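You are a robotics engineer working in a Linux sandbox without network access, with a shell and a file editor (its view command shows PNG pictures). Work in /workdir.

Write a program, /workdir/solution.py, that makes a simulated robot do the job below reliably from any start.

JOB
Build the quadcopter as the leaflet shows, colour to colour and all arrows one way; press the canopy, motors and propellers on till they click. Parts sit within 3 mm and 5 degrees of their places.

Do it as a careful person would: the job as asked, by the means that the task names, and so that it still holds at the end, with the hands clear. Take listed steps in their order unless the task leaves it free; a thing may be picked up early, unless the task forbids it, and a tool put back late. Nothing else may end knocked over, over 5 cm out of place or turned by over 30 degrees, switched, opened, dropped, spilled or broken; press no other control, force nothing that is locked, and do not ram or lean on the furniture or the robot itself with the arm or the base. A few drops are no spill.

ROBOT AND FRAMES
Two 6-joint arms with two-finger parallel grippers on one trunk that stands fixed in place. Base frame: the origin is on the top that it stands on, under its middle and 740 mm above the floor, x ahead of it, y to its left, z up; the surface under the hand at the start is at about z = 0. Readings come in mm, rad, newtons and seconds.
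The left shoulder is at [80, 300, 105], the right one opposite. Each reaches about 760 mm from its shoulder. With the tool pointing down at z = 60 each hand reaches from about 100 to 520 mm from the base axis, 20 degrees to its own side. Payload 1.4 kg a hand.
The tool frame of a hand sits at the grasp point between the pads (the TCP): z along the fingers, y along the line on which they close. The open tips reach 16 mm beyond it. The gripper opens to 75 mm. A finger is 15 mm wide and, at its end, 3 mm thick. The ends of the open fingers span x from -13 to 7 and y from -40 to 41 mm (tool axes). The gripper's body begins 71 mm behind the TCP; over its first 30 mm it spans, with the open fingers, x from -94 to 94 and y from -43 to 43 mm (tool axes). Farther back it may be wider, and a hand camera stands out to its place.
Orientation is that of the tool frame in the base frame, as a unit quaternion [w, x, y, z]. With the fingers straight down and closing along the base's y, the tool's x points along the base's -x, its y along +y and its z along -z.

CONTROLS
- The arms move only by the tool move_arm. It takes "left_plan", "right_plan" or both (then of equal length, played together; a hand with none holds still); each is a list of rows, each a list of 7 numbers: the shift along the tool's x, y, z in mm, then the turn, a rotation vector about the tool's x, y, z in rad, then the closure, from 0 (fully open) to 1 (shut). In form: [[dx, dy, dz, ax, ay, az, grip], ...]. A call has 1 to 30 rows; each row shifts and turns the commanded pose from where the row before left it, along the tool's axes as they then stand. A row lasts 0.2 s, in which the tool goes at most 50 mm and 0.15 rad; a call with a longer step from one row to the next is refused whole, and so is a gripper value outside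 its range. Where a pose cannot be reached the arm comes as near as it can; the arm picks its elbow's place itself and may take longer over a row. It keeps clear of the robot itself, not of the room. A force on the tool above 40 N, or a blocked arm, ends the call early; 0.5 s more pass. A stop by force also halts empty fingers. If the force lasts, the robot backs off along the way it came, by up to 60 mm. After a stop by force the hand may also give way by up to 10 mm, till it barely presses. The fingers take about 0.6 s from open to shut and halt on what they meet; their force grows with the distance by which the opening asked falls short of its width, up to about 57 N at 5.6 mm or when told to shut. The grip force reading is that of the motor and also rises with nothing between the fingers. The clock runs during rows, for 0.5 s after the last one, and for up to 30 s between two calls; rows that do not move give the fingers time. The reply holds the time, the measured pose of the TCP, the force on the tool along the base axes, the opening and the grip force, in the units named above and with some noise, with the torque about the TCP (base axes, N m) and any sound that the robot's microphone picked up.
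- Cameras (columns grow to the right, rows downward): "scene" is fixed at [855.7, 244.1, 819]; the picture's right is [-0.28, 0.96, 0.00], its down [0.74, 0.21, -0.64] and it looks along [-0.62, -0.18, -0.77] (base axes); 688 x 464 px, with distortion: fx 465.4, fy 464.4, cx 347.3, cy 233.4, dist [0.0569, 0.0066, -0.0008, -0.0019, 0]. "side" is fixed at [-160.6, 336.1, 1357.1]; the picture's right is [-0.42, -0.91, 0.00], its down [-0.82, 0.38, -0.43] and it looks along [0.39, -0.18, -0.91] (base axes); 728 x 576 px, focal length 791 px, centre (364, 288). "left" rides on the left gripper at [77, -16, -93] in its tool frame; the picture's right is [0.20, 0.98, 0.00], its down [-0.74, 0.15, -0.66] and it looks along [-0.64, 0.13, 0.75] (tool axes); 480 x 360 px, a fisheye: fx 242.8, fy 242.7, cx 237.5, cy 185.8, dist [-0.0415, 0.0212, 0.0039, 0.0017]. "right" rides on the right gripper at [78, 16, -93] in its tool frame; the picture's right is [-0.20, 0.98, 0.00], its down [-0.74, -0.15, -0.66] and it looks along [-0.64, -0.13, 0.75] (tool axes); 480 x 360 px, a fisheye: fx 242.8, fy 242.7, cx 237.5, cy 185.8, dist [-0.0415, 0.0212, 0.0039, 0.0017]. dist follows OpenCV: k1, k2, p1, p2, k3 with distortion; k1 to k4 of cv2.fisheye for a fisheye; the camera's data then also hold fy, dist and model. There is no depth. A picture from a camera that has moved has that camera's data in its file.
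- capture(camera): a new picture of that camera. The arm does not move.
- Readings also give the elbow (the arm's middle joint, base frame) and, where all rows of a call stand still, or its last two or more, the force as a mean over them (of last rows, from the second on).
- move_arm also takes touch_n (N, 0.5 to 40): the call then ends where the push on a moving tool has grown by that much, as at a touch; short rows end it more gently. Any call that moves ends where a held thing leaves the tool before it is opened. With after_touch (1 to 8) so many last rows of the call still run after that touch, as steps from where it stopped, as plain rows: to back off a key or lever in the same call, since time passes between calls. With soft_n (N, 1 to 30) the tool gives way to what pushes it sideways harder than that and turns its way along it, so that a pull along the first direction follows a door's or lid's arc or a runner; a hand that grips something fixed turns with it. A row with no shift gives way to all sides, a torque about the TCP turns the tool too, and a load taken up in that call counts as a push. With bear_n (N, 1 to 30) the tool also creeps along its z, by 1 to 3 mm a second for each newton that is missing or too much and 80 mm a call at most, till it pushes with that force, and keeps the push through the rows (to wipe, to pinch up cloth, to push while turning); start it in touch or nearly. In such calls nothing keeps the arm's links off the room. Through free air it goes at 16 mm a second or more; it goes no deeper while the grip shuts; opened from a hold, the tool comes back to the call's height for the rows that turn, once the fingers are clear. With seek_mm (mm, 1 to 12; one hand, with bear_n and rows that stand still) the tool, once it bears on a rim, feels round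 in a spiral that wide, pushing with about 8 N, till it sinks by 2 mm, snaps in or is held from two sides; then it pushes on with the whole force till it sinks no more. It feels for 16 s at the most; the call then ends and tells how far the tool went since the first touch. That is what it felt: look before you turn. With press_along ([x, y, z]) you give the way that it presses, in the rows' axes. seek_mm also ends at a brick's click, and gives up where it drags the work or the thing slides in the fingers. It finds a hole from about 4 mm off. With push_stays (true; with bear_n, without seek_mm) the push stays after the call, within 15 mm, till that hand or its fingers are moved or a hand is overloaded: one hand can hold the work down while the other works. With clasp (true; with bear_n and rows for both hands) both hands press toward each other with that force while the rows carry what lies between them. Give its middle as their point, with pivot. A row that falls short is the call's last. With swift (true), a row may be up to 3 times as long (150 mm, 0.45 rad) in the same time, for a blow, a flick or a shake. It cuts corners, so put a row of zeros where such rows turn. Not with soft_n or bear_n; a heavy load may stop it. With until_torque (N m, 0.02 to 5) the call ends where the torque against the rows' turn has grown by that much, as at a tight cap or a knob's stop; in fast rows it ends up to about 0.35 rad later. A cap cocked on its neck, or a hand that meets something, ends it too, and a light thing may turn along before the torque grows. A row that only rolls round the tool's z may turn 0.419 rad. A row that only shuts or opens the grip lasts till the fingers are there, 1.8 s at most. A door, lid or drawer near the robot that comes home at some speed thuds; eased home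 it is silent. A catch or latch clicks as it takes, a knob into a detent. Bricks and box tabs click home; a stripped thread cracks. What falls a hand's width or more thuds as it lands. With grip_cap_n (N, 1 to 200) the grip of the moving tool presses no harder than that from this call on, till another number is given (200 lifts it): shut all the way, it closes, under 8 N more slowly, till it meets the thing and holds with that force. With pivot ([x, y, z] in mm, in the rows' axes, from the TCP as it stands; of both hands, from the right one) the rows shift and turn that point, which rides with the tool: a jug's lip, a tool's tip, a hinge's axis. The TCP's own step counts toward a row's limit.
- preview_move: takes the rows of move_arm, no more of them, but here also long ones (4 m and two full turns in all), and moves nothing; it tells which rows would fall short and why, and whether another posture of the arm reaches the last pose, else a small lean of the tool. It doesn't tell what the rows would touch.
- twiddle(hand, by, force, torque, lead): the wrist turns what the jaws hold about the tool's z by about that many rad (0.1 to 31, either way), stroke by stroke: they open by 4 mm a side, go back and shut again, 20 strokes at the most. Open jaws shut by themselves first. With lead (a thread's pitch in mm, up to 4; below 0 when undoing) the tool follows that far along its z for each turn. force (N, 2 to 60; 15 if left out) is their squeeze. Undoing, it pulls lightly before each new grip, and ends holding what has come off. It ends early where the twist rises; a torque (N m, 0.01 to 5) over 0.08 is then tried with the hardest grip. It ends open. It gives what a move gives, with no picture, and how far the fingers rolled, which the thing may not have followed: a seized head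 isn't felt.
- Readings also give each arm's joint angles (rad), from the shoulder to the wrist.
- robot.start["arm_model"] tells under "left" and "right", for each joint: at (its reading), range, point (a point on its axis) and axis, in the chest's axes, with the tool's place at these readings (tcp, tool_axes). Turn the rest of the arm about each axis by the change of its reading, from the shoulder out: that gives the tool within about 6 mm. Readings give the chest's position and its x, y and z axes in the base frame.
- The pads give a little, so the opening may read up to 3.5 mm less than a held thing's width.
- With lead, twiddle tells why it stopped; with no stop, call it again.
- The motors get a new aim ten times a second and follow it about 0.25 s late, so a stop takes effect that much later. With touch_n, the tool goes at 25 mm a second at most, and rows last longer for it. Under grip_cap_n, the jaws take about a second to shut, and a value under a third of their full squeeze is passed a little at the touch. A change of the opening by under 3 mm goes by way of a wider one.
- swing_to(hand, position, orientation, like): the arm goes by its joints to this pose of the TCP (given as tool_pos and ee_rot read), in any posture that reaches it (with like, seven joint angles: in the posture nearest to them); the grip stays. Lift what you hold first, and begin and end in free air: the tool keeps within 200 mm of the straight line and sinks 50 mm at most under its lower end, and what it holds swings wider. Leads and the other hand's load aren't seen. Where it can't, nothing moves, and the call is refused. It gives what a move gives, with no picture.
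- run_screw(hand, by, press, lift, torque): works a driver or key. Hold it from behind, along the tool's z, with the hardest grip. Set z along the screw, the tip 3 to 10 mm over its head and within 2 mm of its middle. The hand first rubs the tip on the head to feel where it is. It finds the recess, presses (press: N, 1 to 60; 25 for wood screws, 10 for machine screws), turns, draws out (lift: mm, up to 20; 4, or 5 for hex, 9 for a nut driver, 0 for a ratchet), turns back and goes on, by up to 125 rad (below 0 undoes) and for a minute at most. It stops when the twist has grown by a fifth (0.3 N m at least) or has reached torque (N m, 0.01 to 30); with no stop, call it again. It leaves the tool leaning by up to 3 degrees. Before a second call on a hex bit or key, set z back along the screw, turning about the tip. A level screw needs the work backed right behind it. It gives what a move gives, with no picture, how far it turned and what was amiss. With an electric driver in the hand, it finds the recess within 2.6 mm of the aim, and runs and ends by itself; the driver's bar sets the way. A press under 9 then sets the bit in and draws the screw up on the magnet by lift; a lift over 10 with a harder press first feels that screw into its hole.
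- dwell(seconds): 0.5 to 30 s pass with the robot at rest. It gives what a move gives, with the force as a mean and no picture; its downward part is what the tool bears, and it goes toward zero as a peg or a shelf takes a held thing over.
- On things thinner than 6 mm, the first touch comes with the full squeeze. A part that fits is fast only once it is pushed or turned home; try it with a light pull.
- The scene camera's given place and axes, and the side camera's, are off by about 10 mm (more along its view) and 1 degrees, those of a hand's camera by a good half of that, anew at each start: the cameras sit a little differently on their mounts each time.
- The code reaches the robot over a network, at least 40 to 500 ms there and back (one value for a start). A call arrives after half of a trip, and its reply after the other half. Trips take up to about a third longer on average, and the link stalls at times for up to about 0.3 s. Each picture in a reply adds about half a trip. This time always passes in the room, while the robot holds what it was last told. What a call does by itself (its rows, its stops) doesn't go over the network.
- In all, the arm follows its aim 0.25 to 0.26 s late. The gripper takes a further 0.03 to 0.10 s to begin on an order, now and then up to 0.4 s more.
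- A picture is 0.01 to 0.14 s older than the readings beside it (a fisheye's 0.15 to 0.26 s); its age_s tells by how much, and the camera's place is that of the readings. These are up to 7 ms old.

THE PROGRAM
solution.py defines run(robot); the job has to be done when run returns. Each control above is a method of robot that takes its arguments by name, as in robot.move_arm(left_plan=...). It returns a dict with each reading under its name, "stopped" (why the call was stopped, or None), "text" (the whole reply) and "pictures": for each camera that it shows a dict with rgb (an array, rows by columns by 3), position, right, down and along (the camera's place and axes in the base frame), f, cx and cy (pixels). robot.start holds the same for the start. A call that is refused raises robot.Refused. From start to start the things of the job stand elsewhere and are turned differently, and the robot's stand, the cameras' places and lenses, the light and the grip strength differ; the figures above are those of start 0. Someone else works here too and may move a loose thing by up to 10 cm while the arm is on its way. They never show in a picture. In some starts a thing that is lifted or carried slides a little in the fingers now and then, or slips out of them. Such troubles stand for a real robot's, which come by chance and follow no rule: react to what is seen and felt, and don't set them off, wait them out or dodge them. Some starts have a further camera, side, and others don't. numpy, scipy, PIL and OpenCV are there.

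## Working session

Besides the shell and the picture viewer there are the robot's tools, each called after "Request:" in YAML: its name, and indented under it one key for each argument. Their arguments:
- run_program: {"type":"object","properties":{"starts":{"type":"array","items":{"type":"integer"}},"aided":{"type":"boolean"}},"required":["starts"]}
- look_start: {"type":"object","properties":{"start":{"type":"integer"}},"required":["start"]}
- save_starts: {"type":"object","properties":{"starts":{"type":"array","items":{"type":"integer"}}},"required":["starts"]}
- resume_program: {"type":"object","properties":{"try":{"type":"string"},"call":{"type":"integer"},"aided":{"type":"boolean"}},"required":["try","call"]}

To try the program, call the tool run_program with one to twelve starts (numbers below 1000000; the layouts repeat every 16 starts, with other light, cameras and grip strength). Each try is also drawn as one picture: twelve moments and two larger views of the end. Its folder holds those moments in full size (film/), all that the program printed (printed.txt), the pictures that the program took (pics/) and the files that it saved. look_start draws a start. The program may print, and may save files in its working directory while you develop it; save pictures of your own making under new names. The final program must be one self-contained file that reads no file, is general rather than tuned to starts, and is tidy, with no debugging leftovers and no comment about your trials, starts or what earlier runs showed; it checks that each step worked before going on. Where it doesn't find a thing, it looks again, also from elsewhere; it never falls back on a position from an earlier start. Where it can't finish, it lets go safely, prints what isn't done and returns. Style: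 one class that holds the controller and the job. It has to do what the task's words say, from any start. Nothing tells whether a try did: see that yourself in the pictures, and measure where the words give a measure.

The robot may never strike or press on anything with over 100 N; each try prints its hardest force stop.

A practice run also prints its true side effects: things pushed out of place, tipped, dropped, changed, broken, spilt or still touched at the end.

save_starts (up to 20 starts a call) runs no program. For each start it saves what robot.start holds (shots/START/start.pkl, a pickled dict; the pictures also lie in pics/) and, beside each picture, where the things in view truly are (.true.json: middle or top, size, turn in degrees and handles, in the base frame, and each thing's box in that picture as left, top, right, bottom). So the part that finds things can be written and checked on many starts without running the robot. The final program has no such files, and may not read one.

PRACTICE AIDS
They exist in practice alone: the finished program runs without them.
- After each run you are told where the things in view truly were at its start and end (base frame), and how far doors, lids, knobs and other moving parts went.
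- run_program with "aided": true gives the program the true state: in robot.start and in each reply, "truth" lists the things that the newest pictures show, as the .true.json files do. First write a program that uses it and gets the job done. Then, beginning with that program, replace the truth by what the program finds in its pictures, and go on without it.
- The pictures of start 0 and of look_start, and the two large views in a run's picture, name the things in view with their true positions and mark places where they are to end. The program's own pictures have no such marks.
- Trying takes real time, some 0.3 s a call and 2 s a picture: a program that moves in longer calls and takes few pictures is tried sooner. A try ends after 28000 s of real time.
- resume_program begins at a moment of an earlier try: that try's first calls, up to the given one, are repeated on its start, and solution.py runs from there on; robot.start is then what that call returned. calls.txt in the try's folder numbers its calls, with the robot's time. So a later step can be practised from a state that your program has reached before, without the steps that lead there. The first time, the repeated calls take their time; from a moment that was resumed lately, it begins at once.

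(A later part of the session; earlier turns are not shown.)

Request:
run_program:
  starts: [86,102,39,87,33,51,75,44,45,46,32,79]
  aided: true

```text
start 86: the program ran to its end; ended at 1558 s after 823 calls; force stops 0; side effects: none; picture: runs/030_start86/film.png
truly, at the start (base frame, mm): quadcopter frame middle [398.0, 134.0, 22.0], turned 177.0 degrees; flight battery middle [362.0, 260.0, 9.0], turned 158.0 degrees; flight board middle [368.0, 484.0, 17.0], turned 117.0 degrees; canopy middle [390.0, -55.0, 26.0], turned -90.0 degrees; red motor middle [271.0, 109.0, 15.0], turned 138.0 degrees; green motor middle [375.0, 20.0, 19.0], turned 35.0 degrees; yellow motor middle [207.0, 382.0, 15.0], turned -167.0 degrees; blue motor middle [197.0, 126.0, 15.0], turned 128.0 degrees; red propeller middle [471.0, 444.0, 8.0], turned -40.0 degrees; green propeller middle [137.0, -101.0, 8.0], turned 157.0 degrees; yellow propeller middle [84.0, 428.0, 8.0], turned 123.0 degrees; blue propeller middle [452.0, 10.0, 9.0], turned 8.0 degrees; first quadcopter tray middle [330.0, 395.0, 6.0], turned -90.0 degrees; quadcopter leaflet middle [636.0, 235.0, 133.0], turned -85.0 degrees; second quadcopter tray middle [330.0, -55.0, 6.0], turned -90.0 degrees; purple plug middle [536.0, 601.0, 7.0], turned 90.0 degrees
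truly, at the end (base frame, mm): quadcopter frame middle [394.0, 135.0, 22.0], turned 178.0 degrees; flight battery middle [394.0, 135.0, 25.0], turned -2.0 degrees; flight board middle [394.0, 135.0, 43.0], turned 177.0 degrees; canopy middle [394.0, 135.0, 38.0], turned 177.0 degrees; red motor middle [459.0, 194.0, 31.0], turned 100.0 degrees; green motor middle [335.0, 200.0, 31.0], turned 95.0 degrees; yellow motor middle [454.0, 71.0, 31.0], turned 84.0 degrees; blue motor middle [330.0, 76.0, 31.0], turned 140.0 degrees; red propeller middle [459.0, 194.0, 47.0], turned -76.0 degrees; green propeller middle [335.0, 200.0, 47.0], turned 162.0 degrees; yellow propeller middle [454.0, 71.0, 47.0], turned -137.0 degrees; blue propeller middle [330.0, 76.0, 47.0], turned 58.0 degrees; first quadcopter tray middle [330.0, 395.0, 6.0], turned -90.0 degrees; second quadcopter tray middle [330.0, -55.0, 6.0], turned -90.0 degrees; quadcopter leaflet middle [636.0, 235.0, 133.0], turned -85.0 degrees; purple plug middle [536.0, 601.0, 7.0], turned 90.0 degrees
81 attempt 1 battery
94 attempt 2 battery
105 attempt 3 battery
112 attempt 4 battery
120 attempt 5 battery
129 attempt 6 battery
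139 put down battery
175 attempt 1 battery
183 attempt 2 battery
195 attempt 3 battery
204 attempt 4 battery
210 attempt 5 battery
220 attempt 6 battery
227 put down battery
245 battery: the battery is not where it was last seen
497 attempt 1 red propeller
505 attempt 2 red propeller
513 attempt 3 red propeller
823 The quadcopter is built.

start 102: the program ran to its end; ended at 996 s after 629 calls; force stops 0; side effects: none; picture: runs/030_start102/film.png
truly, at the start (base frame, mm): quadcopter frame middle [398.0, 134.0, 22.0], turned 177.0 degrees; flight battery middle [362.0, 260.0, 9.0], turned 158.0 degrees; flight board middle [368.0, 484.0, 17.0], turned 117.0 degrees; canopy middle [390.0, -55.0, 26.0], turned -90.0 degrees; red motor middle [271.0, 109.0, 15.0], turned 138.0 degrees; green motor middle [375.0, 20.0, 19.0], turned 35.0 degrees; yellow motor middle [207.0, 382.0, 15.0], turned -167.0 degrees; blue motor middle [197.0, 126.0, 15.0], turned 128.0 degrees; red propeller middle [471.0, 444.0, 8.0], turned -40.0 degrees; green propeller middle [137.0, -101.0, 8.0], turned 157.0 degrees; yellow propeller middle [84.0, 428.0, 8.0], turned 123.0 degrees; blue propeller middle [452.0, 10.0, 9.0], turned 8.0 degrees; first quadcopter tray middle [330.0, 395.0, 6.0], turned -90.0 degrees; quadcopter leaflet middle [636.0, 235.0, 133.0], turned -85.0 degrees; second quadcopter tray middle [330.0, -55.0, 6.0], turned -90.0 degrees; purple plug middle [536.0, 601.0, 7.0], turned 90.0 degrees
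truly, at the end (base frame, mm): quadcopter frame middle [395.0, 134.0, 22.0], turned 177.0 degrees; flight battery middle [394.0, 134.0, 25.0], turned -2.0 degrees; flight board middle [395.0, 134.0, 43.0], turned 177.0 degrees; canopy middle [395.0, 134.0, 38.0], turned 177.0 degrees; red motor middle [460.0, 193.0, 31.0], turned 106.0 degrees; green motor middle [336.0, 199.0, 31.0], turned 84.0 degrees; yellow motor middle [454.0, 69.0, 31.0], turned 94.0 degrees; blue motor middle [330.0, 75.0, 31.0], turned 141.0 degrees; red propeller middle [460.0, 193.0, 47.0], turned -77.0 degrees; green propeller middle [336.0, 199.0, 47.0], turned 162.0 degrees; yellow propeller middle [454.0, 69.0, 47.0], turned -138.0 degrees; blue propeller middle [330.0, 75.0, 47.0], turned 42.0 degrees; first quadcopter tray middle [330.0, 395.0, 6.0], turned -90.0 degrees; second quadcopter tray middle [330.0, -55.0, 6.0], turned -90.0 degrees; quadcopter leaflet middle [636.0, 235.0, 133.0], turned -85.0 degrees; purple plug middle [536.0, 601.0, 7.0], turned 90.0 degrees
629 The quadcopter is built.

start 39: the program ran to its end; ended at 932 s after 578 calls; force stops 0; side effects: none; picture: runs/030_start39/film.png
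truly, at the start (base frame, mm): quadcopter frame middle [341.0, 53.0, 22.0], turned -92.0 degrees; flight battery middle [382.0, 229.0, 13.0], turned -54.0 degrees; flight board middle [298.0, 194.0, 16.0], turned -116.0 degrees; canopy middle [181.0, 71.0, 22.0], turned 1.0 degrees; red motor middle [237.0, 439.0, 15.0], turned -156.0 degrees; green motor middle [404.0, -79.0, 19.0], turned -77.0 degrees; yellow motor middle [234.0, 177.0, 15.0], turned -104.0 degrees; blue motor middle [143.0, -55.0, 15.0], turned -162.0 degrees; red propeller middle [558.0, 389.0, 8.0], turned -73.0 degrees; green propeller middle [229.0, -242.0, 9.0], turned 92.0 degrees; yellow propeller middle [134.0, 215.0, 8.0], turned 62.0 degrees; blue propeller middle [399.0, -156.0, 12.0], turned -50.0 degrees; first quadcopter tray middle [330.0, 295.0, 6.0], turned -90.0 degrees; second quadcopter tray middle [339.0, -144.0, 6.0], turned -93.0 degrees; purple plug middle [536.0, 501.0, 7.0], turned 90.0 degrees; purple plug middle [536.0, 559.0, 7.0], turned 90.0 degrees
truly, at the end (base frame, mm): quadcopter frame middle [341.0, 52.0, 22.0], turned -92.0 degrees; flight battery middle [340.0, 52.0, 25.0], turned -92.0 degrees; flight board middle [341.0, 52.0, 43.0], turned -92.0 degrees; canopy middle [341.0, 52.0, 38.0], turned -92.0 degrees; red motor middle [281.0, 116.0, 31.0], turned -173.0 degrees; green motor middle [277.0, -8.0, 31.0], turned -103.0 degrees; yellow motor middle [405.0, 113.0, 31.0], turned -150.0 degrees; blue motor middle [401.0, -11.0, 31.0], turned -164.0 degrees; red propeller middle [281.0, 116.0, 47.0], turned 28.0 degrees; green propeller middle [277.0, -8.0, 47.0], turned 59.0 degrees; yellow propeller middle [405.0, 113.0, 47.0], turned -91.0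 degrees; blue propeller middle [401.0, -11.0, 47.0], turned 74.0 degrees; first quadcopter tray middle [330.0, 295.0, 6.0], turned -90.0 degrees; second quadcopter tray middle [339.0, -144.0, 6.0], turned -92.0 degrees; purple plug middle [536.0, 501.0, 7.0], turned 90.0 degrees; purple plug middle [536.0, 559.0, 7.0], turned 90.0 degrees
281 attempt 1 blue motor
292 attempt 2 blue motor
578 The quadcopter is built.

start 87: the program ran to its end; ended at 819 s after 552 calls; force stops 0; side effects: none; picture: runs/030_start87/film.png
truly, at the start (base frame, mm): quadcopter frame middle [341.0, 53.0, 22.0], turned -92.0 degrees; flight battery middle [382.0, 229.0, 13.0], turned -54.0 degrees; flight board middle [298.0, 194.0, 16.0], turned -116.0 degrees; canopy middle [181.0, 71.0, 22.0], turned 1.0 degrees; red motor middle [237.0, 439.0, 15.0], turned -156.0 degrees; green motor middle [404.0, -79.0, 19.0], turned -77.0 degrees; yellow motor middle [234.0, 177.0, 15.0], turned -104.0 degrees; blue motor middle [143.0, -55.0, 15.0], turned -162.0 degrees; red propeller middle [558.0, 389.0, 8.0], turned -73.0 degrees; green propeller middle [229.0, -242.0, 9.0], turned 92.0 degrees; yellow propeller middle [134.0, 215.0, 8.0], turned 62.0 degrees; blue propeller middle [399.0, -156.0, 12.0], turned -50.0 degrees; first quadcopter tray middle [330.0, 295.0, 6.0], turned -90.0 degrees; second quadcopter tray middle [339.0, -144.0, 6.0], turned -93.0 degrees; purple plug middle [536.0, 501.0, 7.0], turned 90.0 degrees; purple plug middle [536.0, 559.0, 7.0], turned 90.0 degrees
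truly, at the end (base frame, mm): quadcopter frame middle [340.0, 54.0, 22.0], turned -92.0 degrees; flight battery middle [340.0, 54.0, 25.0], turned -92.0 degrees; flight board middle [340.0, 54.0, 43.0], turned -92.0 degrees; canopy middle [340.0, 54.0, 38.0], turned -92.0 degrees; red motor middle [280.0, 117.0, 31.0], turned -164.0 degrees; green motor middle [276.0, -7.0, 31.0], turned -106.0 degrees; yellow motor middle [404.0, 114.0, 31.0], turned -151.0 degrees; blue motor middle [400.0, -10.0, 31.0], turned -164.0 degrees; red propeller middle [280.0, 117.0, 47.0], turned 148.0 degrees; green propeller middle [276.0, -7.0, 47.0], turned 57.0 degrees; yellow propeller middle [404.0, 114.0, 47.0], turned -77.0 degrees; blue propeller middle [400.0, -10.0, 47.0], turned -107.0 degrees; first quadcopter tray middle [330.0, 295.0, 6.0], turned -90.0 degrees; second quadcopter tray middle [339.0, -144.0, 6.0], turned -93.0 degrees; purple plug middle [536.0, 501.0, 7.0], turned 90.0 degrees; purple plug middle [536.0, 559.0, 7.0], turned 90.0 degrees
552 The quadcopter is built.

start 33: the program ran to its end; ended at 723 s after 448 calls; force stops 0; side effects: none; picture: runs/030_start33/film.png
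truly, at the start (base frame, mm): quadcopter frame middle [179.0, -16.0, 22.0], turned 83.0 degrees; flight battery middle [481.0, 243.0, 9.0], turned 62.0 degrees; flight board middle [330.0, 257.0, 15.0], turned -151.0 degrees; canopy middle [390.0, -255.0, 26.0], turned -90.0 degrees; red motor middle [330.0, 22.0, 15.0], turned 116.0 degrees; green motor middle [156.0, -143.0, 15.0], turned 125.0 degrees; yellow motor middle [394.0, 133.0, 19.0], turned 61.0 degrees; blue motor middle [262.0, -228.0, 19.0], turned -105.0 degrees; red propeller middle [339.0, -52.0, 8.0], turned 29.0 degrees; green propeller middle [486.0, -259.0, 8.0], turned 82.0 degrees; yellow propeller middle [394.0, 61.0, 8.0], turned 169.0 degrees; blue propeller middle [331.0, -361.0, 9.0], turned 45.0 degrees; second quadcopter tray middle [330.0, -255.0, 6.0], turned -90.0 degrees; first quadcopter tray middle [320.0, 200.0, 6.0], turned -89.0 degrees; purple plug middle [536.0, 401.0, 7.0], turned 90.0 degrees; yellow plug middle [538.0, 517.0, 7.0], turned 90.0 degrees
truly, at the end (base frame, mm): quadcopter frame middle [178.0, -12.0, 22.0], turned 83.0 degrees; flight battery middle [178.0, -12.0, 25.0], turned 83.0 degrees; flight board middle [177.0, -12.0, 43.0], turned 83.0 degrees; canopy middle [178.0, -12.0, 38.0], turned 83.0 degrees; red motor middle [232.0, -81.0, 31.0], turned 118.0 degrees; green motor middle [246.0, 43.0, 31.0], turned 149.0 degrees; yellow motor middle [109.0, -66.0, 31.0], turned 56.0 degrees; blue motor middle [123.0, 57.0, 31.0], turned -49.0 degrees; red propeller middle [232.0, -81.0, 47.0], turned 69.0 degrees; green propeller middle [246.0, 43.0, 47.0], turned 68.0 degrees; yellow propeller middle [109.0, -66.0, 47.0], turned 99.0 degrees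; blue propeller middle [123.0, 57.0, 47.0], turned 128.0 degrees; second quadcopter tray middle [330.0, -255.0, 6.0], turned -90.0 degrees; first quadcopter tray middle [320.0, 200.0, 6.0], turned -89.0 degrees; purple plug middle [536.0, 401.0, 7.0], turned 90.0 degrees; purple plug middle [536.0, 459.0, 7.0], turned 90.0 degrees
448 The quadcopter is built.

start 51: the program ran to its end; ended at 1065 s after 508 calls; force stops 0; side effects: none; picture: runs/030_start51/film.png
truly, at the start (base frame, mm): quadcopter frame middle [313.0, 42.0, 22.0], turned -85.0 degrees; flight battery middle [164.0, 175.0, 9.0], turned 77.0 degrees; flight board middle [377.0, 314.0, 18.0], turned -180.0 degrees; canopy middle [325.0, -130.0, 26.0], turned 175.0 degrees; red motor middle [289.0, 163.0, 15.0], turned 100.0 degrees; green motor middle [176.0, 117.0, 15.0], turned 135.0 degrees; yellow motor middle [186.0, -8.0, 15.0], turned 69.0 degrees; blue motor middle [14.0, -169.0, 15.0], turned -175.0 degrees; red propeller middle [117.0, 67.0, 8.0], turned 153.0 degrees; green propeller middle [243.0, -293.0, 8.0], turned -21.0 degrees; yellow propeller middle [221.0, 399.0, 9.0], turned 66.0 degrees; blue propeller middle [180.0, -75.0, 12.0], turned -172.0 degrees; first quadcopter tray middle [280.0, 295.0, 6.0], turned -90.0 degrees; quadcopter leaflet middle [538.0, 137.0, 133.0], turned -85.0 degrees; second quadcopter tray middle [280.0, -155.0, 6.0], turned -90.0 degrees; purple plug middle [486.0, 501.0, 7.0], turned 90.0 degrees
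truly, at the end (base frame, mm): quadcopter frame middle [323.0, 105.0, 22.0], turned -86.0 degrees; flight battery middle [323.0, 105.0, 25.0], turned 94.0 degrees; flight board middle [323.0, 105.0, 43.0], turned -86.0 degrees; canopy middle [323.0, 105.0, 38.0], turned -86.0 degrees; red motor middle [257.0, 163.0, 31.0], turned 12.0 degrees; green motor middle [265.0, 39.0, 31.0], turned 138.0 degrees; yellow motor middle [380.0, 171.0, 31.0], turned 62.0 degrees; blue motor middle [389.0, 47.0, 31.0], turned -63.0 degrees; red propeller middle [257.0, 163.0, 47.0], turned 139.0 degrees; green propeller middle [265.0, 39.0, 47.0], turned 49.0 degrees; yellow propeller middle [380.0, 171.0, 47.0], turned -28.0 degrees; blue propeller middle [389.0, 47.0, 47.0], turned 80.0 degrees; first quadcopter tray middle [280.0, 294.0, 6.0], turned -90.0 degrees; second quadcopter tray middle [280.0, -155.0, 6.0], turned -90.0 degrees; purple plug middle [486.0, 501.0, 7.0], turned 90.0 degrees; quadcopter leaflet middle [538.0, 137.0, 133.0], turned -85.0 degrees
74 battery: the frame is not where it was last seen
508 The quadcopter is built.

start 75: the program ran to its end; ended at 1021 s after 597 calls; force stops 0; side effects: none; picture: runs/030_start75/film.png
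truly, at the start (base frame, mm): quadcopter frame middle [222.0, 92.0, 22.0], turned 88.0 degrees; flight battery middle [73.0, 92.0, 9.0], turned -146.0 degrees; flight board middle [386.0, 434.0, 17.0], turned 160.0 degrees; canopy middle [364.0, 62.0, 22.0], turned 40.0 degrees; red motor middle [166.0, 245.0, 19.0], turned -132.0 degrees; green motor middle [80.0, 36.0, 15.0], turned 85.0 degrees; yellow motor middle [266.0, 386.0, 19.0], turned -40.0 degrees; blue motor middle [257.0, -48.0, 15.0], turned 163.0 degrees; red propeller middle [141.0, 375.0, 7.0], turned 97.0 degrees; green propeller middle [185.0, -173.0, 12.0], turned 172.0 degrees; yellow propeller middle [372.0, 340.0, 12.0], turned 20.0 degrees; blue propeller middle [369.0, -141.0, 12.0], turned 153.0 degrees; first quadcopter tray middle [269.0, 318.0, 6.0], turned -96.0 degrees; second quadcopter tray middle [280.0, -155.0, 6.0], turned -90.0 degrees; purple plug middle [486.0, 501.0, 7.0], turned 90.0 degrees; purple plug middle [486.0, 559.0, 7.0], turned 90.0 degrees
truly, at the end (base frame, mm): quadcopter frame middle [221.0, 94.0, 22.0], turned 88.0 degrees; flight battery middle [221.0, 94.0, 25.0], turned -92.0 degrees; flight board middle [221.0, 94.0, 43.0], turned 88.0 degrees; canopy middle [221.0, 94.0, 38.0], turned 89.0 degrees; red motor middle [281.0, 30.0, 31.0], turned 116.0 degrees; green motor middle [285.0, 154.0, 31.0], turned 45.0 degrees; yellow motor middle [157.0, 34.0, 31.0], turned -91.0 degrees; blue motor middle [161.0, 158.0, 31.0], turned -163.0 degrees; red propeller middle [281.0, 30.0, 47.0], turned -167.0 degrees; green propeller middle [285.0, 154.0, 47.0], turned -32.0 degrees; yellow propeller middle [157.0, 34.0, 47.0], turned -61.0 degrees; blue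 propeller middle [161.0, 158.0, 47.0], turned -122.0 degrees; first quadcopter tray middle [269.0, 318.0, 6.0], turned -96.0 degrees; second quadcopter tray middle [280.0, -155.0, 6.0], turned -90.0 degrees; purple plug middle [486.0, 501.0, 7.0], turned 90.0 degrees; purple plug middle [486.0, 559.0, 7.0], turned 90.0 degrees
352 put down red propeller
391 put down red propeller
431 attempt 1 red propeller
597 The quadcopter is built.

start 44: the program ran to its end; ended at 870 s after 485 calls; force stops 0; side effects: none; picture: runs/030_start44/film.png
truly, at the start (base frame, mm): quadcopter frame middle [344.0, 50.0, 22.0], turned 77.0 degrees; flight battery middle [187.0, 57.0, 9.0], turned 166.0 degrees; flight board middle [442.0, 388.0, 18.0], turned 90.0 degrees; canopy middle [386.0, -189.0, 26.0], turned 171.0 degrees; red motor middle [472.0, 81.0, 15.0], turned -21.0 degrees; green motor middle [249.0, -312.0, 15.0], turned 119.0 degrees; yellow motor middle [421.0, 180.0, 15.0], turned -131.0 degrees; blue motor middle [474.0, -35.0, 15.0], turned 110.0 degrees; red propeller middle [307.0, 223.0, 12.0], turned -45.0 degrees; green propeller middle [158.0, -150.0, 8.0], turned -79.0 degrees; yellow propeller middle [211.0, 248.0, 8.0], turned -78.0 degrees; blue propeller middle [274.0, -196.0, 12.0], turned -153.0 degrees; first quadcopter tray middle [340.0, 311.0, 6.0], turned -86.0 degrees; second quadcopter tray middle [330.0, -155.0, 6.0], turned -90.0 degrees; purple plug middle [536.0, 501.0, 7.0], turned 90.0 degrees; purple plug middle [536.0, 559.0, 7.0], turned 90.0 degrees
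truly, at the end (base frame, mm): quadcopter frame middle [343.0, 49.0, 22.0], turned 77.0 degrees; flight battery middle [343.0, 49.0, 25.0], turned -103.0 degrees; flight board middle [344.0, 48.0, 43.0], turned 77.0 degrees; canopy middle [343.0, 49.0, 38.0], turned 77.0 degrees; red motor middle [390.0, -26.0, 31.0], turned -29.0 degrees; green motor middle [418.0, 95.0, 31.0], turned -167.0 degrees; yellow motor middle [269.0, 2.0, 31.0], turned -112.0 degrees; blue motor middle [297.0, 123.0, 31.0], turned 131.0 degrees; red propeller middle [390.0, -26.0, 47.0], turned -73.0 degrees; green propeller middle [418.0, 95.0, 47.0], turned -72.0 degrees; yellow propeller middle [269.0, 2.0, 47.0], turned -58.0 degrees; blue propeller middle [297.0, 123.0, 47.0], turned -118.0 degrees; first quadcopter tray middle [340.0, 310.0, 6.0], turned -86.0 degrees; second quadcopter tray middle [330.0, -158.0, 6.0], turned -89.0 degrees; purple plug middle [536.0, 501.0, 7.0], turned 90.0 degrees; purple plug middle [536.0, 559.0, 7.0], turned 90.0 degrees
296 attempt 1 blue motor
485 The quadcopter is built.

start 45: the program ran to its end; ended at 895 s after 513 calls; force stops 0; side effects: none; picture: runs/030_start45/film.png
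truly, at the start (base frame, mm): quadcopter frame middle [354.0, -24.0, 22.0], turned -94.0 degrees; flight battery middle [169.0, 285.0, 9.0], turned 95.0 degrees; flight board middle [339.0, 120.0, 17.0], turned -2.0 degrees; canopy middle [400.0, -224.0, 26.0], turned -7.0 degrees; red motor middle [210.0, 189.0, 15.0], turned -151.0 degrees; green motor middle [402.0, -132.0, 15.0], turned 96.0 degrees; yellow motor middle [311.0, 382.0, 15.0], turned -79.0 degrees; blue motor middle [243.0, -211.0, 19.0], turned 8.0 degrees; red propeller middle [148.0, 7.0, 8.0], turned 47.0 degrees; green propeller middle [209.0, -128.0, 8.0], turned -79.0 degrees; yellow propeller middle [519.0, 247.0, 8.0], turned -18.0 degrees; blue propeller middle [121.0, -116.0, 8.0], turned 71.0 degrees; second quadcopter tray middle [330.0, -255.0, 6.0], turned -90.0 degrees; first quadcopter tray middle [330.0, 195.0, 6.0], turned -90.0 degrees; purple plug middle [536.0, 401.0, 7.0], turned 90.0 degrees; quadcopter leaflet middle [574.0, -150.0, 133.0], turned -87.0 degrees
truly, at the end (base frame, mm): quadcopter frame middle [351.0, -25.0, 22.0], turned -93.0 degrees; flight battery middle [351.0, -25.0, 25.0], turned -93.0 degrees; flight board middle [351.0, -25.0, 43.0], turned -93.0 degrees; canopy middle [351.0, -25.0, 38.0], turned -93.0 degrees; red motor middle [293.0, 41.0, 31.0], turned -176.0 degrees; green motor middle [285.0, -83.0, 31.0], turned 72.0 degrees; yellow motor middle [416.0, 33.0, 31.0], turned -168.0 degrees; blue motor middle [409.0, -90.0, 31.0], turned 59.0 degrees; red propeller middle [293.0, 41.0, 47.0], turned 87.0 degrees; green propeller middle [285.0, -83.0, 47.0], turned -123.0 degrees; yellow propeller middle [416.0, 33.0, 47.0], turned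 -33.0 degrees; blue propeller middle [409.0, -90.0, 47.0], turned 86.0 degrees; second quadcopter tray middle [330.0, -255.0, 6.0], turned -90.0 degrees; first quadcopter tray middle [330.0, 195.0, 6.0], turned -90.0 degrees; purple plug middle [536.0, 401.0, 7.0], turned 90.0 degrees; purple plug middle [536.0, 459.0, 7.0], turned 90.0 degrees
70 put down battery
147 attempt 1 board
375 green propeller: the green propeller is not where it was last seen
513 The quadcopter is built.

start 46: the program ran to its end; ended at 910 s after 501 calls; force stops 0; side effects: none; picture: runs/030_start46/film.png
truly, at the start (base frame, mm): quadcopter frame middle [328.0, -48.0, 22.0], turned -178.0 degrees; flight battery middle [340.0, 67.0, 9.0], turned -176.0 degrees; flight board middle [140.0, 179.0, 7.0], turned -60.0 degrees; canopy middle [409.0, -273.0, 26.0], turned -180.0 degrees; red motor middle [339.0, 121.0, 19.0], turned -130.0 degrees; green motor middle [222.0, -48.0, 15.0], turned -67.0 degrees; yellow motor middle [454.0, 207.0, 15.0], turned -58.0 degrees; blue motor middle [461.0, -52.0, 15.0], turned 170.0 degrees; red propeller middle [174.0, 37.0, 8.0], turned -85.0 degrees; green propeller middle [183.0, -129.0, 8.0], turned -111.0 degrees; yellow propeller middle [337.0, 192.0, 12.0], turned 135.0 degrees; blue propeller middle [341.0, -170.0, 12.0], turned -23.0 degrees; second quadcopter tray middle [330.0, -255.0, 6.0], turned -90.0 degrees; first quadcopter tray middle [294.0, 208.0, 6.0], turned -96.0 degrees; yellow plug middle [538.0, 517.0, 7.0], turned 90.0 degrees; purple lead middle [648.0, 430.0, 3.0]
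truly, at the end (base frame, mm): quadcopter frame middle [326.0, -49.0, 22.0], turned -179.0 degrees; flight battery middle [326.0, -49.0, 25.0], turned -179.0 degrees; flight board middle [326.0, -49.0, 43.0], turned -179.0 degrees; canopy middle [326.0, -49.0, 38.0], turned -180.0 degrees; red motor middle [386.0, 14.0, 31.0], turned 151.0 degrees; green motor middle [262.0, 12.0, 31.0], turned -63.0 degrees; yellow motor middle [389.0, -110.0, 31.0], turned -82.0 degrees; blue motor middle [265.0, -112.0, 31.0], turned 149.0 degrees; red propeller middle [386.0, 14.0, 47.0], turned -119.0 degrees; green propeller middle [262.0, 12.0, 47.0], turned -119.0 degrees; yellow propeller middle [389.0, -110.0, 47.0], turned 122.0 degrees; blue propeller middle [265.0, -112.0, 47.0], turned 47.0 degrees; second quadcopter tray middle [330.0, -255.0, 6.0], turned -90.0 degrees; first quadcopter tray middle [294.0, 208.0, 6.0], turned -96.0 degrees; wiring chart middle [286.0, 720.0, 133.0], turned 90.0 degrees; yellow plug middle [538.0, 575.0, 7.0], turned 90.0 degrees
461 heard yellow propeller snap, popsnap
501 The quadcopter is built.

start 32: the program ran to its end; ended at 877 s after 473 calls; force stops 0; side effects: none; picture: runs/030_start32/film.png
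truly, at the start (base frame, mm): quadcopter frame middle [394.0, 91.0, 22.0], turned 166.0 degrees; flight battery middle [252.0, 66.0, 9.0], turned 91.0 degrees; flight board middle [492.0, 355.0, 7.0], turned 68.0 degrees; canopy middle [141.0, -16.0, 22.0], turned -13.0 degrees; red motor middle [466.0, 214.0, 15.0], turned 61.0 degrees; green motor middle [416.0, -127.0, 19.0], turned -4.0 degrees; yellow motor middle [432.0, 422.0, 15.0], turned 72.0 degrees; blue motor middle [276.0, -209.0, 19.0], turned 109.0 degrees; red propeller middle [237.0, 132.0, 8.0], turned 30.0 degrees; green propeller middle [164.0, -171.0, 8.0], turned 48.0 degrees; yellow propeller middle [150.0, 191.0, 8.0], turned 172.0 degrees; blue propeller middle [420.0, -207.0, 12.0], turned -36.0 degrees; first quadcopter tray middle [282.0, 316.0, 6.0], turned -99.0 degrees; second quadcopter tray middle [339.0, -146.0, 6.0], turned -91.0 degrees; purple plug middle [536.0, 501.0, 7.0], turned 90.0 degrees; purple plug middle [536.0, 559.0, 7.0], turned 90.0 degrees
truly, at the end (base frame, mm): quadcopter frame middle [391.0, 91.0, 22.0], turned 166.0 degrees; flight battery middle [392.0, 91.0, 25.0], turned -14.0 degrees; flight board middle [392.0, 91.0, 43.0], turned 166.0 degrees; canopy middle [391.0, 91.0, 38.0], turned 167.0 degrees; red motor middle [466.0, 137.0, 31.0], turned 54.0 degrees; green motor middle [345.0, 166.0, 31.0], turned 28.0 degrees; yellow motor middle [437.0, 16.0, 31.0], turned -3.0 degrees; blue motor middle [316.0, 45.0, 31.0], turned 73.0 degrees; red propeller middle [466.0, 137.0, 47.0], turned -119.0 degrees; green propeller middle [345.0, 166.0, 47.0], turned 167.0 degrees; yellow propeller middle [437.0, 16.0, 47.0], turned 31.0 degrees; blue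 propeller middle [316.0, 45.0, 47.0], turned 46.0 degrees; first quadcopter tray middle [282.0, 316.0, 6.0], turned -99.0 degrees; second quadcopter tray middle [339.0, -146.0, 6.0], turned -91.0 degrees; purple plug middle [536.0, 501.0, 7.0], turned 90.0 degrees; purple plug middle [536.0, 559.0, 7.0], turned 90.0 degrees
473 The quadcopter is built.

start 79: the program ran to its end; ended at 934 s after 506 calls; force stops 0; side effects: none; picture: runs/030_start79/film.png
truly, at the start (base frame, mm): quadcopter frame middle [354.0, -97.0, 22.0], turned 105.0 degrees; flight battery middle [248.0, 155.0, 13.0], turned 155.0 degrees; flight board middle [355.0, 84.0, 17.0], turned -102.0 degrees; canopy middle [285.0, -265.0, 26.0], turned -112.0 degrees; red motor middle [438.0, 122.0, 15.0], turned -30.0 degrees; green motor middle [206.0, -285.0, 19.0], turned -87.0 degrees; yellow motor middle [181.0, 220.0, 19.0], turned -24.0 degrees; blue motor middle [483.0, -344.0, 15.0], turned 88.0 degrees; red propeller middle [84.0, 112.0, 8.0], turned 162.0 degrees; green propeller middle [133.0, -50.0, 8.0], turned 137.0 degrees; yellow propeller middle [523.0, 191.0, 8.0], turned -180.0 degrees; blue propeller middle [108.0, -152.0, 8.0], turned 29.0 degrees; purple plug middle [486.0, 351.0, 7.0], turned 90.0 degrees; second quadcopter tray middle [280.0, -305.0, 6.0], turned -90.0 degrees; purple plug middle [486.0, 409.0, 7.0], turned 90.0 degrees; yellow plug middle [488.0, 467.0, 7.0], turned 90.0 degrees
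truly, at the end (base frame, mm): quadcopter frame middle [352.0, -98.0, 22.0], turned 105.0 degrees; flight battery middle [352.0, -98.0, 25.0], turned 105.0 degrees; flight board middle [352.0, -98.0, 43.0], turned 106.0 degrees; canopy middle [352.0, -98.0, 38.0], turned 106.0 degrees; red motor middle [428.0, -141.0, 31.0], turned -46.0 degrees; green motor middle [395.0, -22.0, 31.0], turned 71.0 degrees; yellow motor middle [308.0, -174.0, 31.0], turned -121.0 degrees; blue motor middle [276.0, -54.0, 31.0], turned -140.0 degrees; red propeller middle [428.0, -141.0, 47.0], turned 76.0 degrees; green propeller middle [395.0, -22.0, 47.0], turned 76.0 degrees; yellow propeller middle [308.0, -174.0, 47.0], turned 120.0 degrees; blue propeller middle [276.0, -54.0, 47.0], turned 60.0 degrees; second quadcopter tray middle [280.0, -305.0, 6.0], turned -90.0 degrees; first quadcopter tray middle [263.0, 147.0, 6.0], turned -86.0 degrees; purple plug middle [486.0, 351.0, 7.0], turned 90.0 degrees; purple plug middle [486.0, 409.0, 7.0], turned 90.0 degrees
143 put down canopy
465 heard yellow propeller snap, popsnap
506 The quadcopter is built.
```

```bash
cd /workdir/dev; export OMP_NUM_THREADS=1; head -3 ../runs/030_start86/dbg.txt | cut -c1-600; ./lg 030_start86 60 150
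```

```text
camera left 0.82 [  81.3  -19.7 -106.4]
camera right 0.9 [ 79.1  17.4 -99.2]
1 r look_from>choose>take_turn>park>travel [ 249.7 -334.7  130.4] w 75.0 F [3 0 2] 
61 l pick>travel [360. 255.3 92.6] w 42.0 F [-4 1 -2] 
63 l pick>confirm LOOK fr80 ba100 bo56 ca?24 gmo?38 ymo69 bmo?30 rpr?77 ypr94
64 l pick>settle [361. 255.5 45.8] w 42.0 F [0 1 2] 
65 l pick>confirm LOOK fr71 ba94 bo?16 gmo?40 ymo74 rpr?53 ypr84
66 l pick>close_on>settle [361.6 253.7 26.1] w 42.0 F [0 1 2] 
67 l pick>close_on>settle [360.3 254.1 24.8] w 42.0 F [3 -1 1] 
68 l pick>close_on>set_fingers [360.1 254.3 24.7] w 27.0 F [0 0 2] 
69 l pick>rise [358.5 253.9 100.1] w 26.9 F [-1 1 -3] 
70 l pick LOOK fr82 ba79 bo?71 ca?24 gmo?39 ymo70 bmo?31 rpr?42 ypr97
 local [3.1 0. 25.4] [0.1 0. -0.3]
73 l travel [393.1 124.9 102.5] w 26.9 F [-5 2 -2] rel [1.9 -0.3 61. ] tilt 0.4 yaw 179.6
75 l confirm LOOK fr84 ba72 ca58 rmo84 gmo?48 bmo76 rpr?48 ypr?33 bpr?45
 local [3.2 0. 25.5] [0.3 0.2 -0.3]
 TRUE [0.8 4. ] [73.0, 93.0] tilt 2 yaw -180.0
76 l enter>settle [393.5 123.5 52.5] w 26.9 F [0 0 1] rel [0.9 1. 11. ] tilt 0.3 yaw 179.7
77 l enter>confirm LOOK fr80 ba75 bo?15 ca?42 rmo85 gmo?27 bmo73 rpr?31 ypr?21 bpr?18
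 local [3.2 0. 25.5] [0.3 0.4 -0.3]
 TRUE [0.8 4. ] [23.0, 43.0] tilt 2 yaw -180.0
78 l enter>line_up [395.3 123.2 52.3] w 26.9 F [-1 0 0] rel [-1.1 1. 10.8] tilt 0.7 yaw 179.8
79 l enter [394.8 123.2 48.7] w 26.9 F [-4 3 2] rel [-0.3 0.9 7.2] tilt 1.0 yaw 179.8
80 l enter>lower [395.5 123.9 48.4] w 26.9 F [3 -2 8] rel [-1.1 0.2 6.9] tilt 0.9 yaw 179.9
81 l move [394.9 124.4 53.7] w 26.9 F [-2 0 -2] rel [-0.3 -0.4 12.3] tilt 1.2 yaw 179.9
!! attempt 1 battery
82 l enter>settle [393.5 124.1 49.7] w 26.9 F [3 -3 0] rel [1.2 0.3 8.2] tilt 0.9 yaw 179.8
83 l enter>settle [393.5 124. 49.9] w 26.9 F [4 -3 1] rel [1.1 0.4 8.4] tilt 0.7 yaw 179.9
84 l enter>confirm LOOK fr80 ba73 bo?18 ca?21 rmo87 gmo?29 bmo74 rpr?27 ypr?22 bpr?7
 local [3.3 0.1 25.5] [0.4 0.6 -0.3]
 TRUE [1.9 2.1] [21.0, 40.0] tilt 2 yaw -180.0
85 l enter>settle [393.3 124.6 49.9] w 26.9 F [3 -2 1] rel [1.5 -0.3 8.3] tilt 0.7 yaw 179.7
86 l enter>settle [394.4 123.8 49.7] w 26.9 F [6 -5 0] rel [0.3 0.6 8.1] tilt 0.3 yaw 179.9
87 l enter>line_up [395.4 122.7 49.2] w 26.9 F [2 -2 1] rel [-0.8 1.7 7.7] tilt 0.1 yaw 179.9
88 l enter>line_up [394.4 123.6 49. ] w 26.9 F [-1 -1 -1] rel [0.3 0.7 7.4] tilt 0.4 yaw 179.9
89 l enter>line_up [395.7 124.5 49.2] w 26.9 F [0 0 -1] rel [-1.1 -0.3 7.6] tilt 0.4 yaw -179.9
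90 l enter>line_up [394. 124.4 49.2] w 26.9 F [0 0 -1] rel [0.9 -0.2 7.6] tilt 0.5 yaw 179.9
91 l enter>line_up [394.9 123.8 48.8] w 26.9 F [1 1 -1] rel [-0.2 0.4 7.2] tilt 0.3 yaw 179.9
92 l enter [394.7 123.6 48.3] w 26.9 F [-2 1 3] rel [0. 0.6 6.8] tilt 0.3 yaw 179.9
93 l enter>lower [394.9 123.8 48. ] w 26.9 F [3 -2 8] rel [-0.2 0.5 6.4] tilt 0.3 yaw 179.9
94 l move [394. 123.9 52.6] w 26.9 F [-2 1 -2] rel [0.8 0.4 11. ] tilt 0.6 yaw 179.8
!! attempt 2 battery
95 l enter>settle [394.8 124.1 50.2] w 26.9 F [4 -3 1] rel [-0.1 0.3 8.7] tilt 0.1 yaw -179.9
96 l enter>confirm LOOK fr83 ba76 bo?16 ca?42 rmo85 gmo?25 bmo71 rpr?30 ypr?16 bpr?6
 local [3.4 0. 25.4] [0.2 0.7 -0.3]
 TRUE [-0.2 4. ] [21.0, 41.0] tilt 2 yaw -180.0
97 l enter>line_up [393.6 123.8 49.9] w 26.9 F [0 0 -1] rel [0.8 1.3 8.4] tilt 0.3 yaw -179.9
98 l enter>line_up [394.6 124.1 49.8] w 26.9 F [-1 2 -1] rel [-0.3 1. 8.3] tilt 0.1 yaw -179.8
99 l enter>line_up [395.7 122.7 49.2] w 26.9 F [2 -1 0] rel [-1.6 2.4 7.7] tilt 0.3 yaw -179.9
100 l enter>line_up [394. 124.6 50.2] w 26.9 F [-1 0 0] rel [0.4 0.5 8.7] tilt 0.3 yaw -180.0
101 l enter>line_up [394. 122.9 49.8] w 26.9 F [-3 2 -2] rel [0.3 2.2 8.3] tilt 0.1 yaw -179.9
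102 l enter>line_up [395. 123.3 50.1] w 26.9 F [-1 1 -1] rel [-0.8 1.7 8.6] tilt 0.2 yaw 179.9
103 l enter [394.8 122.5 48.2] w 26.9 F [0 0 3] rel [-0.6 2.5 6.7] tilt 0.2 yaw 179.8
104 l enter>lower [395.1 123. 47.9] w 26.9 F [4 -2 6] rel [-0.9 2. 6.4] tilt 0.2 yaw 179.9
105 l move [394.9 125.2 50.6] w 26.9 F [-2 0 -3] rel [-0.3 -0.2 9.1] tilt 0.5 yaw -179.9
!! attempt 3 battery
106 l enter>settle [393.9 124.1 50.7] w 26.9 F [0 -1 0] rel [0.4 0.9 9.2] tilt 0.3 yaw -180.0
107 l enter>confirm LOOK fr80 ba74 bo?14 ca?41 rmo84 gmo?28 bmo70 rpr?27 ypr?25 bpr?11
 local [3.5 0.1 25.3] [0.1 0.8 -0.2]
 TRUE [0.8 3. ] [22.0, 41.0] tilt 2 yaw -180.0
108 l enter>line_up [397.5 125. 50.5] w 26.9 F [0 0 0] rel [-2.7 -0.7 9.1] tilt 0.8 yaw -179.6
109 l enter>line_up [396.3 124.9 50.3] w 26.9 F [3 -2 1] rel [-1.5 -0.5 8.9] tilt 0.5 yaw 179.9
110 l enter [395.4 124. 48.3] w 26.9 F [0 0 4] rel [-0.6 0.4 6.9] tilt 0.5 yaw 179.7
111 l enter>lower [395.9 124.7 48. ] w 26.9 F [4 -2 7] rel [-0.9 -0.3 6.6] tilt 0.4 yaw 179.9
112 l move [395.7 124. 51.2] w 26.9 F [-1 1 -4] rel [-0.9 0.3 9.8] tilt 0.6 yaw 179.7
!! attempt 4 battery
113 l enter>settle [394.7 124.5 50.7] w 26.9 F [3 -2 0] rel [0.3 -0.1 9.2] tilt 0.5 yaw 179.9
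114 l enter>confirm LOOK fr83 ba77 bo?16 ca?31 rmo86 gmo?30 bmo73 rpr?29 ypr?35 bpr?9
 local [3.5 0. 25.2] [0. 0.8 -0.3]
 TRUE [0.9 2. ] [21.0, 41.0] tilt 2 yaw -180.0
115 l enter>line_up [394.2 123.2 50.1] w 26.9 F [1 0 0] rel [1.4 1. 8.8] tilt 0.1 yaw 179.9
116 l enter>line_up [396.5 123.9 50.3] w 26.9 F [3 -1 0] rel [-1. 0.2 8.9] tilt 0.3 yaw -179.9
117 l enter>line_up [395.1 124. 49.7] w 26.9 F [-1 1 0] rel [0.5 0.3 8.3] tilt 0.3 yaw 180.0
118 l enter [394.3 123.2 48.4] w 26.9 F [-4 3 2] rel [1.4 1. 7.1] tilt 0.5 yaw 179.9
119 l enter>lower [395. 123.4 48. ] w 26.9 F [4 -3 8] rel [0.7 0.8 6.7] tilt 0.3 yaw 179.9
120 l move [395.6 123.2 52.2] w 26.9 F [1 -1 -2] rel [0. 1. 10.9] tilt 0.2 yaw 179.9
!! attempt 5 battery
121 l enter>settle [395.4 123.9 52.3] w 26.9 F [4 -3 0] rel [0.3 0.2 11. ] tilt 0.2 yaw 179.9
122 l enter>confirm LOOK fr84 ba76 bo?14 ca?30 rmo85 gmo?29 bmo70 rpr?30 ypr?16 bpr?19
 local [3.6 0. 25.1] [-0. 0.8 -0.3]
 TRUE [-1.2 2.9] [23.0, 43.0] tilt 3 yaw -180.0
123 l enter>line_up [396. 122.6 51.6] w 26.9 F [1 -1 -1] rel [-1.5 1.7 10.4] tilt 0.2 yaw 179.9
124 l enter>line_up [397.1 123.8 51.4] w 26.9 F [-1 1 -1] rel [-2.7 0.4 10.2] tilt 0.5 yaw -179.8
125 l enter>line_up [395.8 123.6 51.6] w 26.9 F [1 -1 0] rel [-1.2 0.7 10.4] tilt 0.2 yaw 179.9
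126 l enter>line_up [397. 123.3 51.7] w 26.9 F [0 0 -1] rel [-2.5 0.9 10.5] tilt 0.4 yaw -179.9
127 l enter [396. 122.7 47.8] w 26.9 F [-2 1 2] rel [-1.4 1.5 6.6] tilt 0.4 yaw 180.0
128 l enter>lower [396.4 123.4 47.4] w 26.9 F [4 -3 8] rel [-1.8 0.8 6.3] tilt 0.3 yaw -179.9
129 l move [396. 124.8 51.2] w 26.9 F [-4 3 -4] rel [-1.2 -0.7 10. ] tilt 0.5 yaw -179.8
!! attempt 6 battery
130 l enter>settle [394.9 123. 51. ] w 26.9 F [5 -3 1] rel [-0.3 1.4 9.9] tilt 0.2 yaw 179.7
131 l enter>confirm LOOK fr82 ba77 bo?13 ca?41 rmo86 gmo?45 bmo68 rpr?30 ypr?21 bpr?32
 local [3.7 -0. 25.1] [-0.1 0.8 -0.3]
 TRUE [0.9 2. ] [22.0, 42.0] tilt 3 yaw -181.0
132 l enter>line_up [394.9 124.2 50.7] w 26.9 F [1 -1 0] rel [0.8 -2.3 9.5] tilt 0.2 yaw -180.0
133 l enter>line_up [395.3 121.6 50.2] w 26.9 F [3 -2 1] rel [0.2 0.4 9. ] tilt 0.5 yaw 179.7
134 l enter>line_up [396. 123.5 50.3] w 26.9 F [1 0 0] rel [-0.5 -1.6 9.2] tilt 0.6 yaw -179.9
135 l enter>line_up [395.4 123.9 50.3] w 26.9 F [-1 1 -2] rel [0.3 -2. 9.1] tilt 0.3 yaw -179.8
136 l enter>line_up [395.2 122.5 50.2] w 26.9 F [1 -1 1] rel [0.4 -0.5 9. ] tilt 0.4 yaw 179.8
137 l enter [394.9 121.9 48.1] w 26.9 F [-3 2 1] rel [0.7 0.1 7. ] tilt 0.1 yaw 179.7
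138 l enter>lower [395.3 122.5 47.9] w 26.9 F [4 -2 7] rel [0.3 -0.5 6.7] tilt 0.2 yaw 179.8
139 l move [396.2 121.7 53.8] w 26.9 F [-1 2 -3] rel [-0.6 0.2 12.6] tilt 0.2 yaw 179.8
!! put down battery
141 l put_down>travel [174.3 54.8 102.1] w 26.9 F [-1 4 -2] 
143 l put_down>settle [175.1 56.9 33.5] w 26.9 F [0 -1 2] 
144 l put_down>lower [174.3 56.8 29. ] w 26.9 F [0 0 7] 
145 l put_down>lower [175.1 57.4 28.9] w 26.9 F [2 -1 7] 
146 l put_down>press [174.2 57.3 29.3] w 26.9 F [0 -1 0] 
147 l put_down>let_go>set_fingers [174.1 57. 29.1] w 38.9 F [0 0 -2] 
148 l put_down>let_go>draw_off [175.6 56.8 55.6] w 38.9 F [0 0 -2] 
149 l put_down>let_go>draw_off>rise [174.8 55.8 95.6] w 38.9 F [0 1 -4] 
150 l put_down LOOK fr78 ba98 bo?15 ca?18 rmo83 gmo?32 bmo67 rpr?80 gpr92 ypr?77 bpr?70
```

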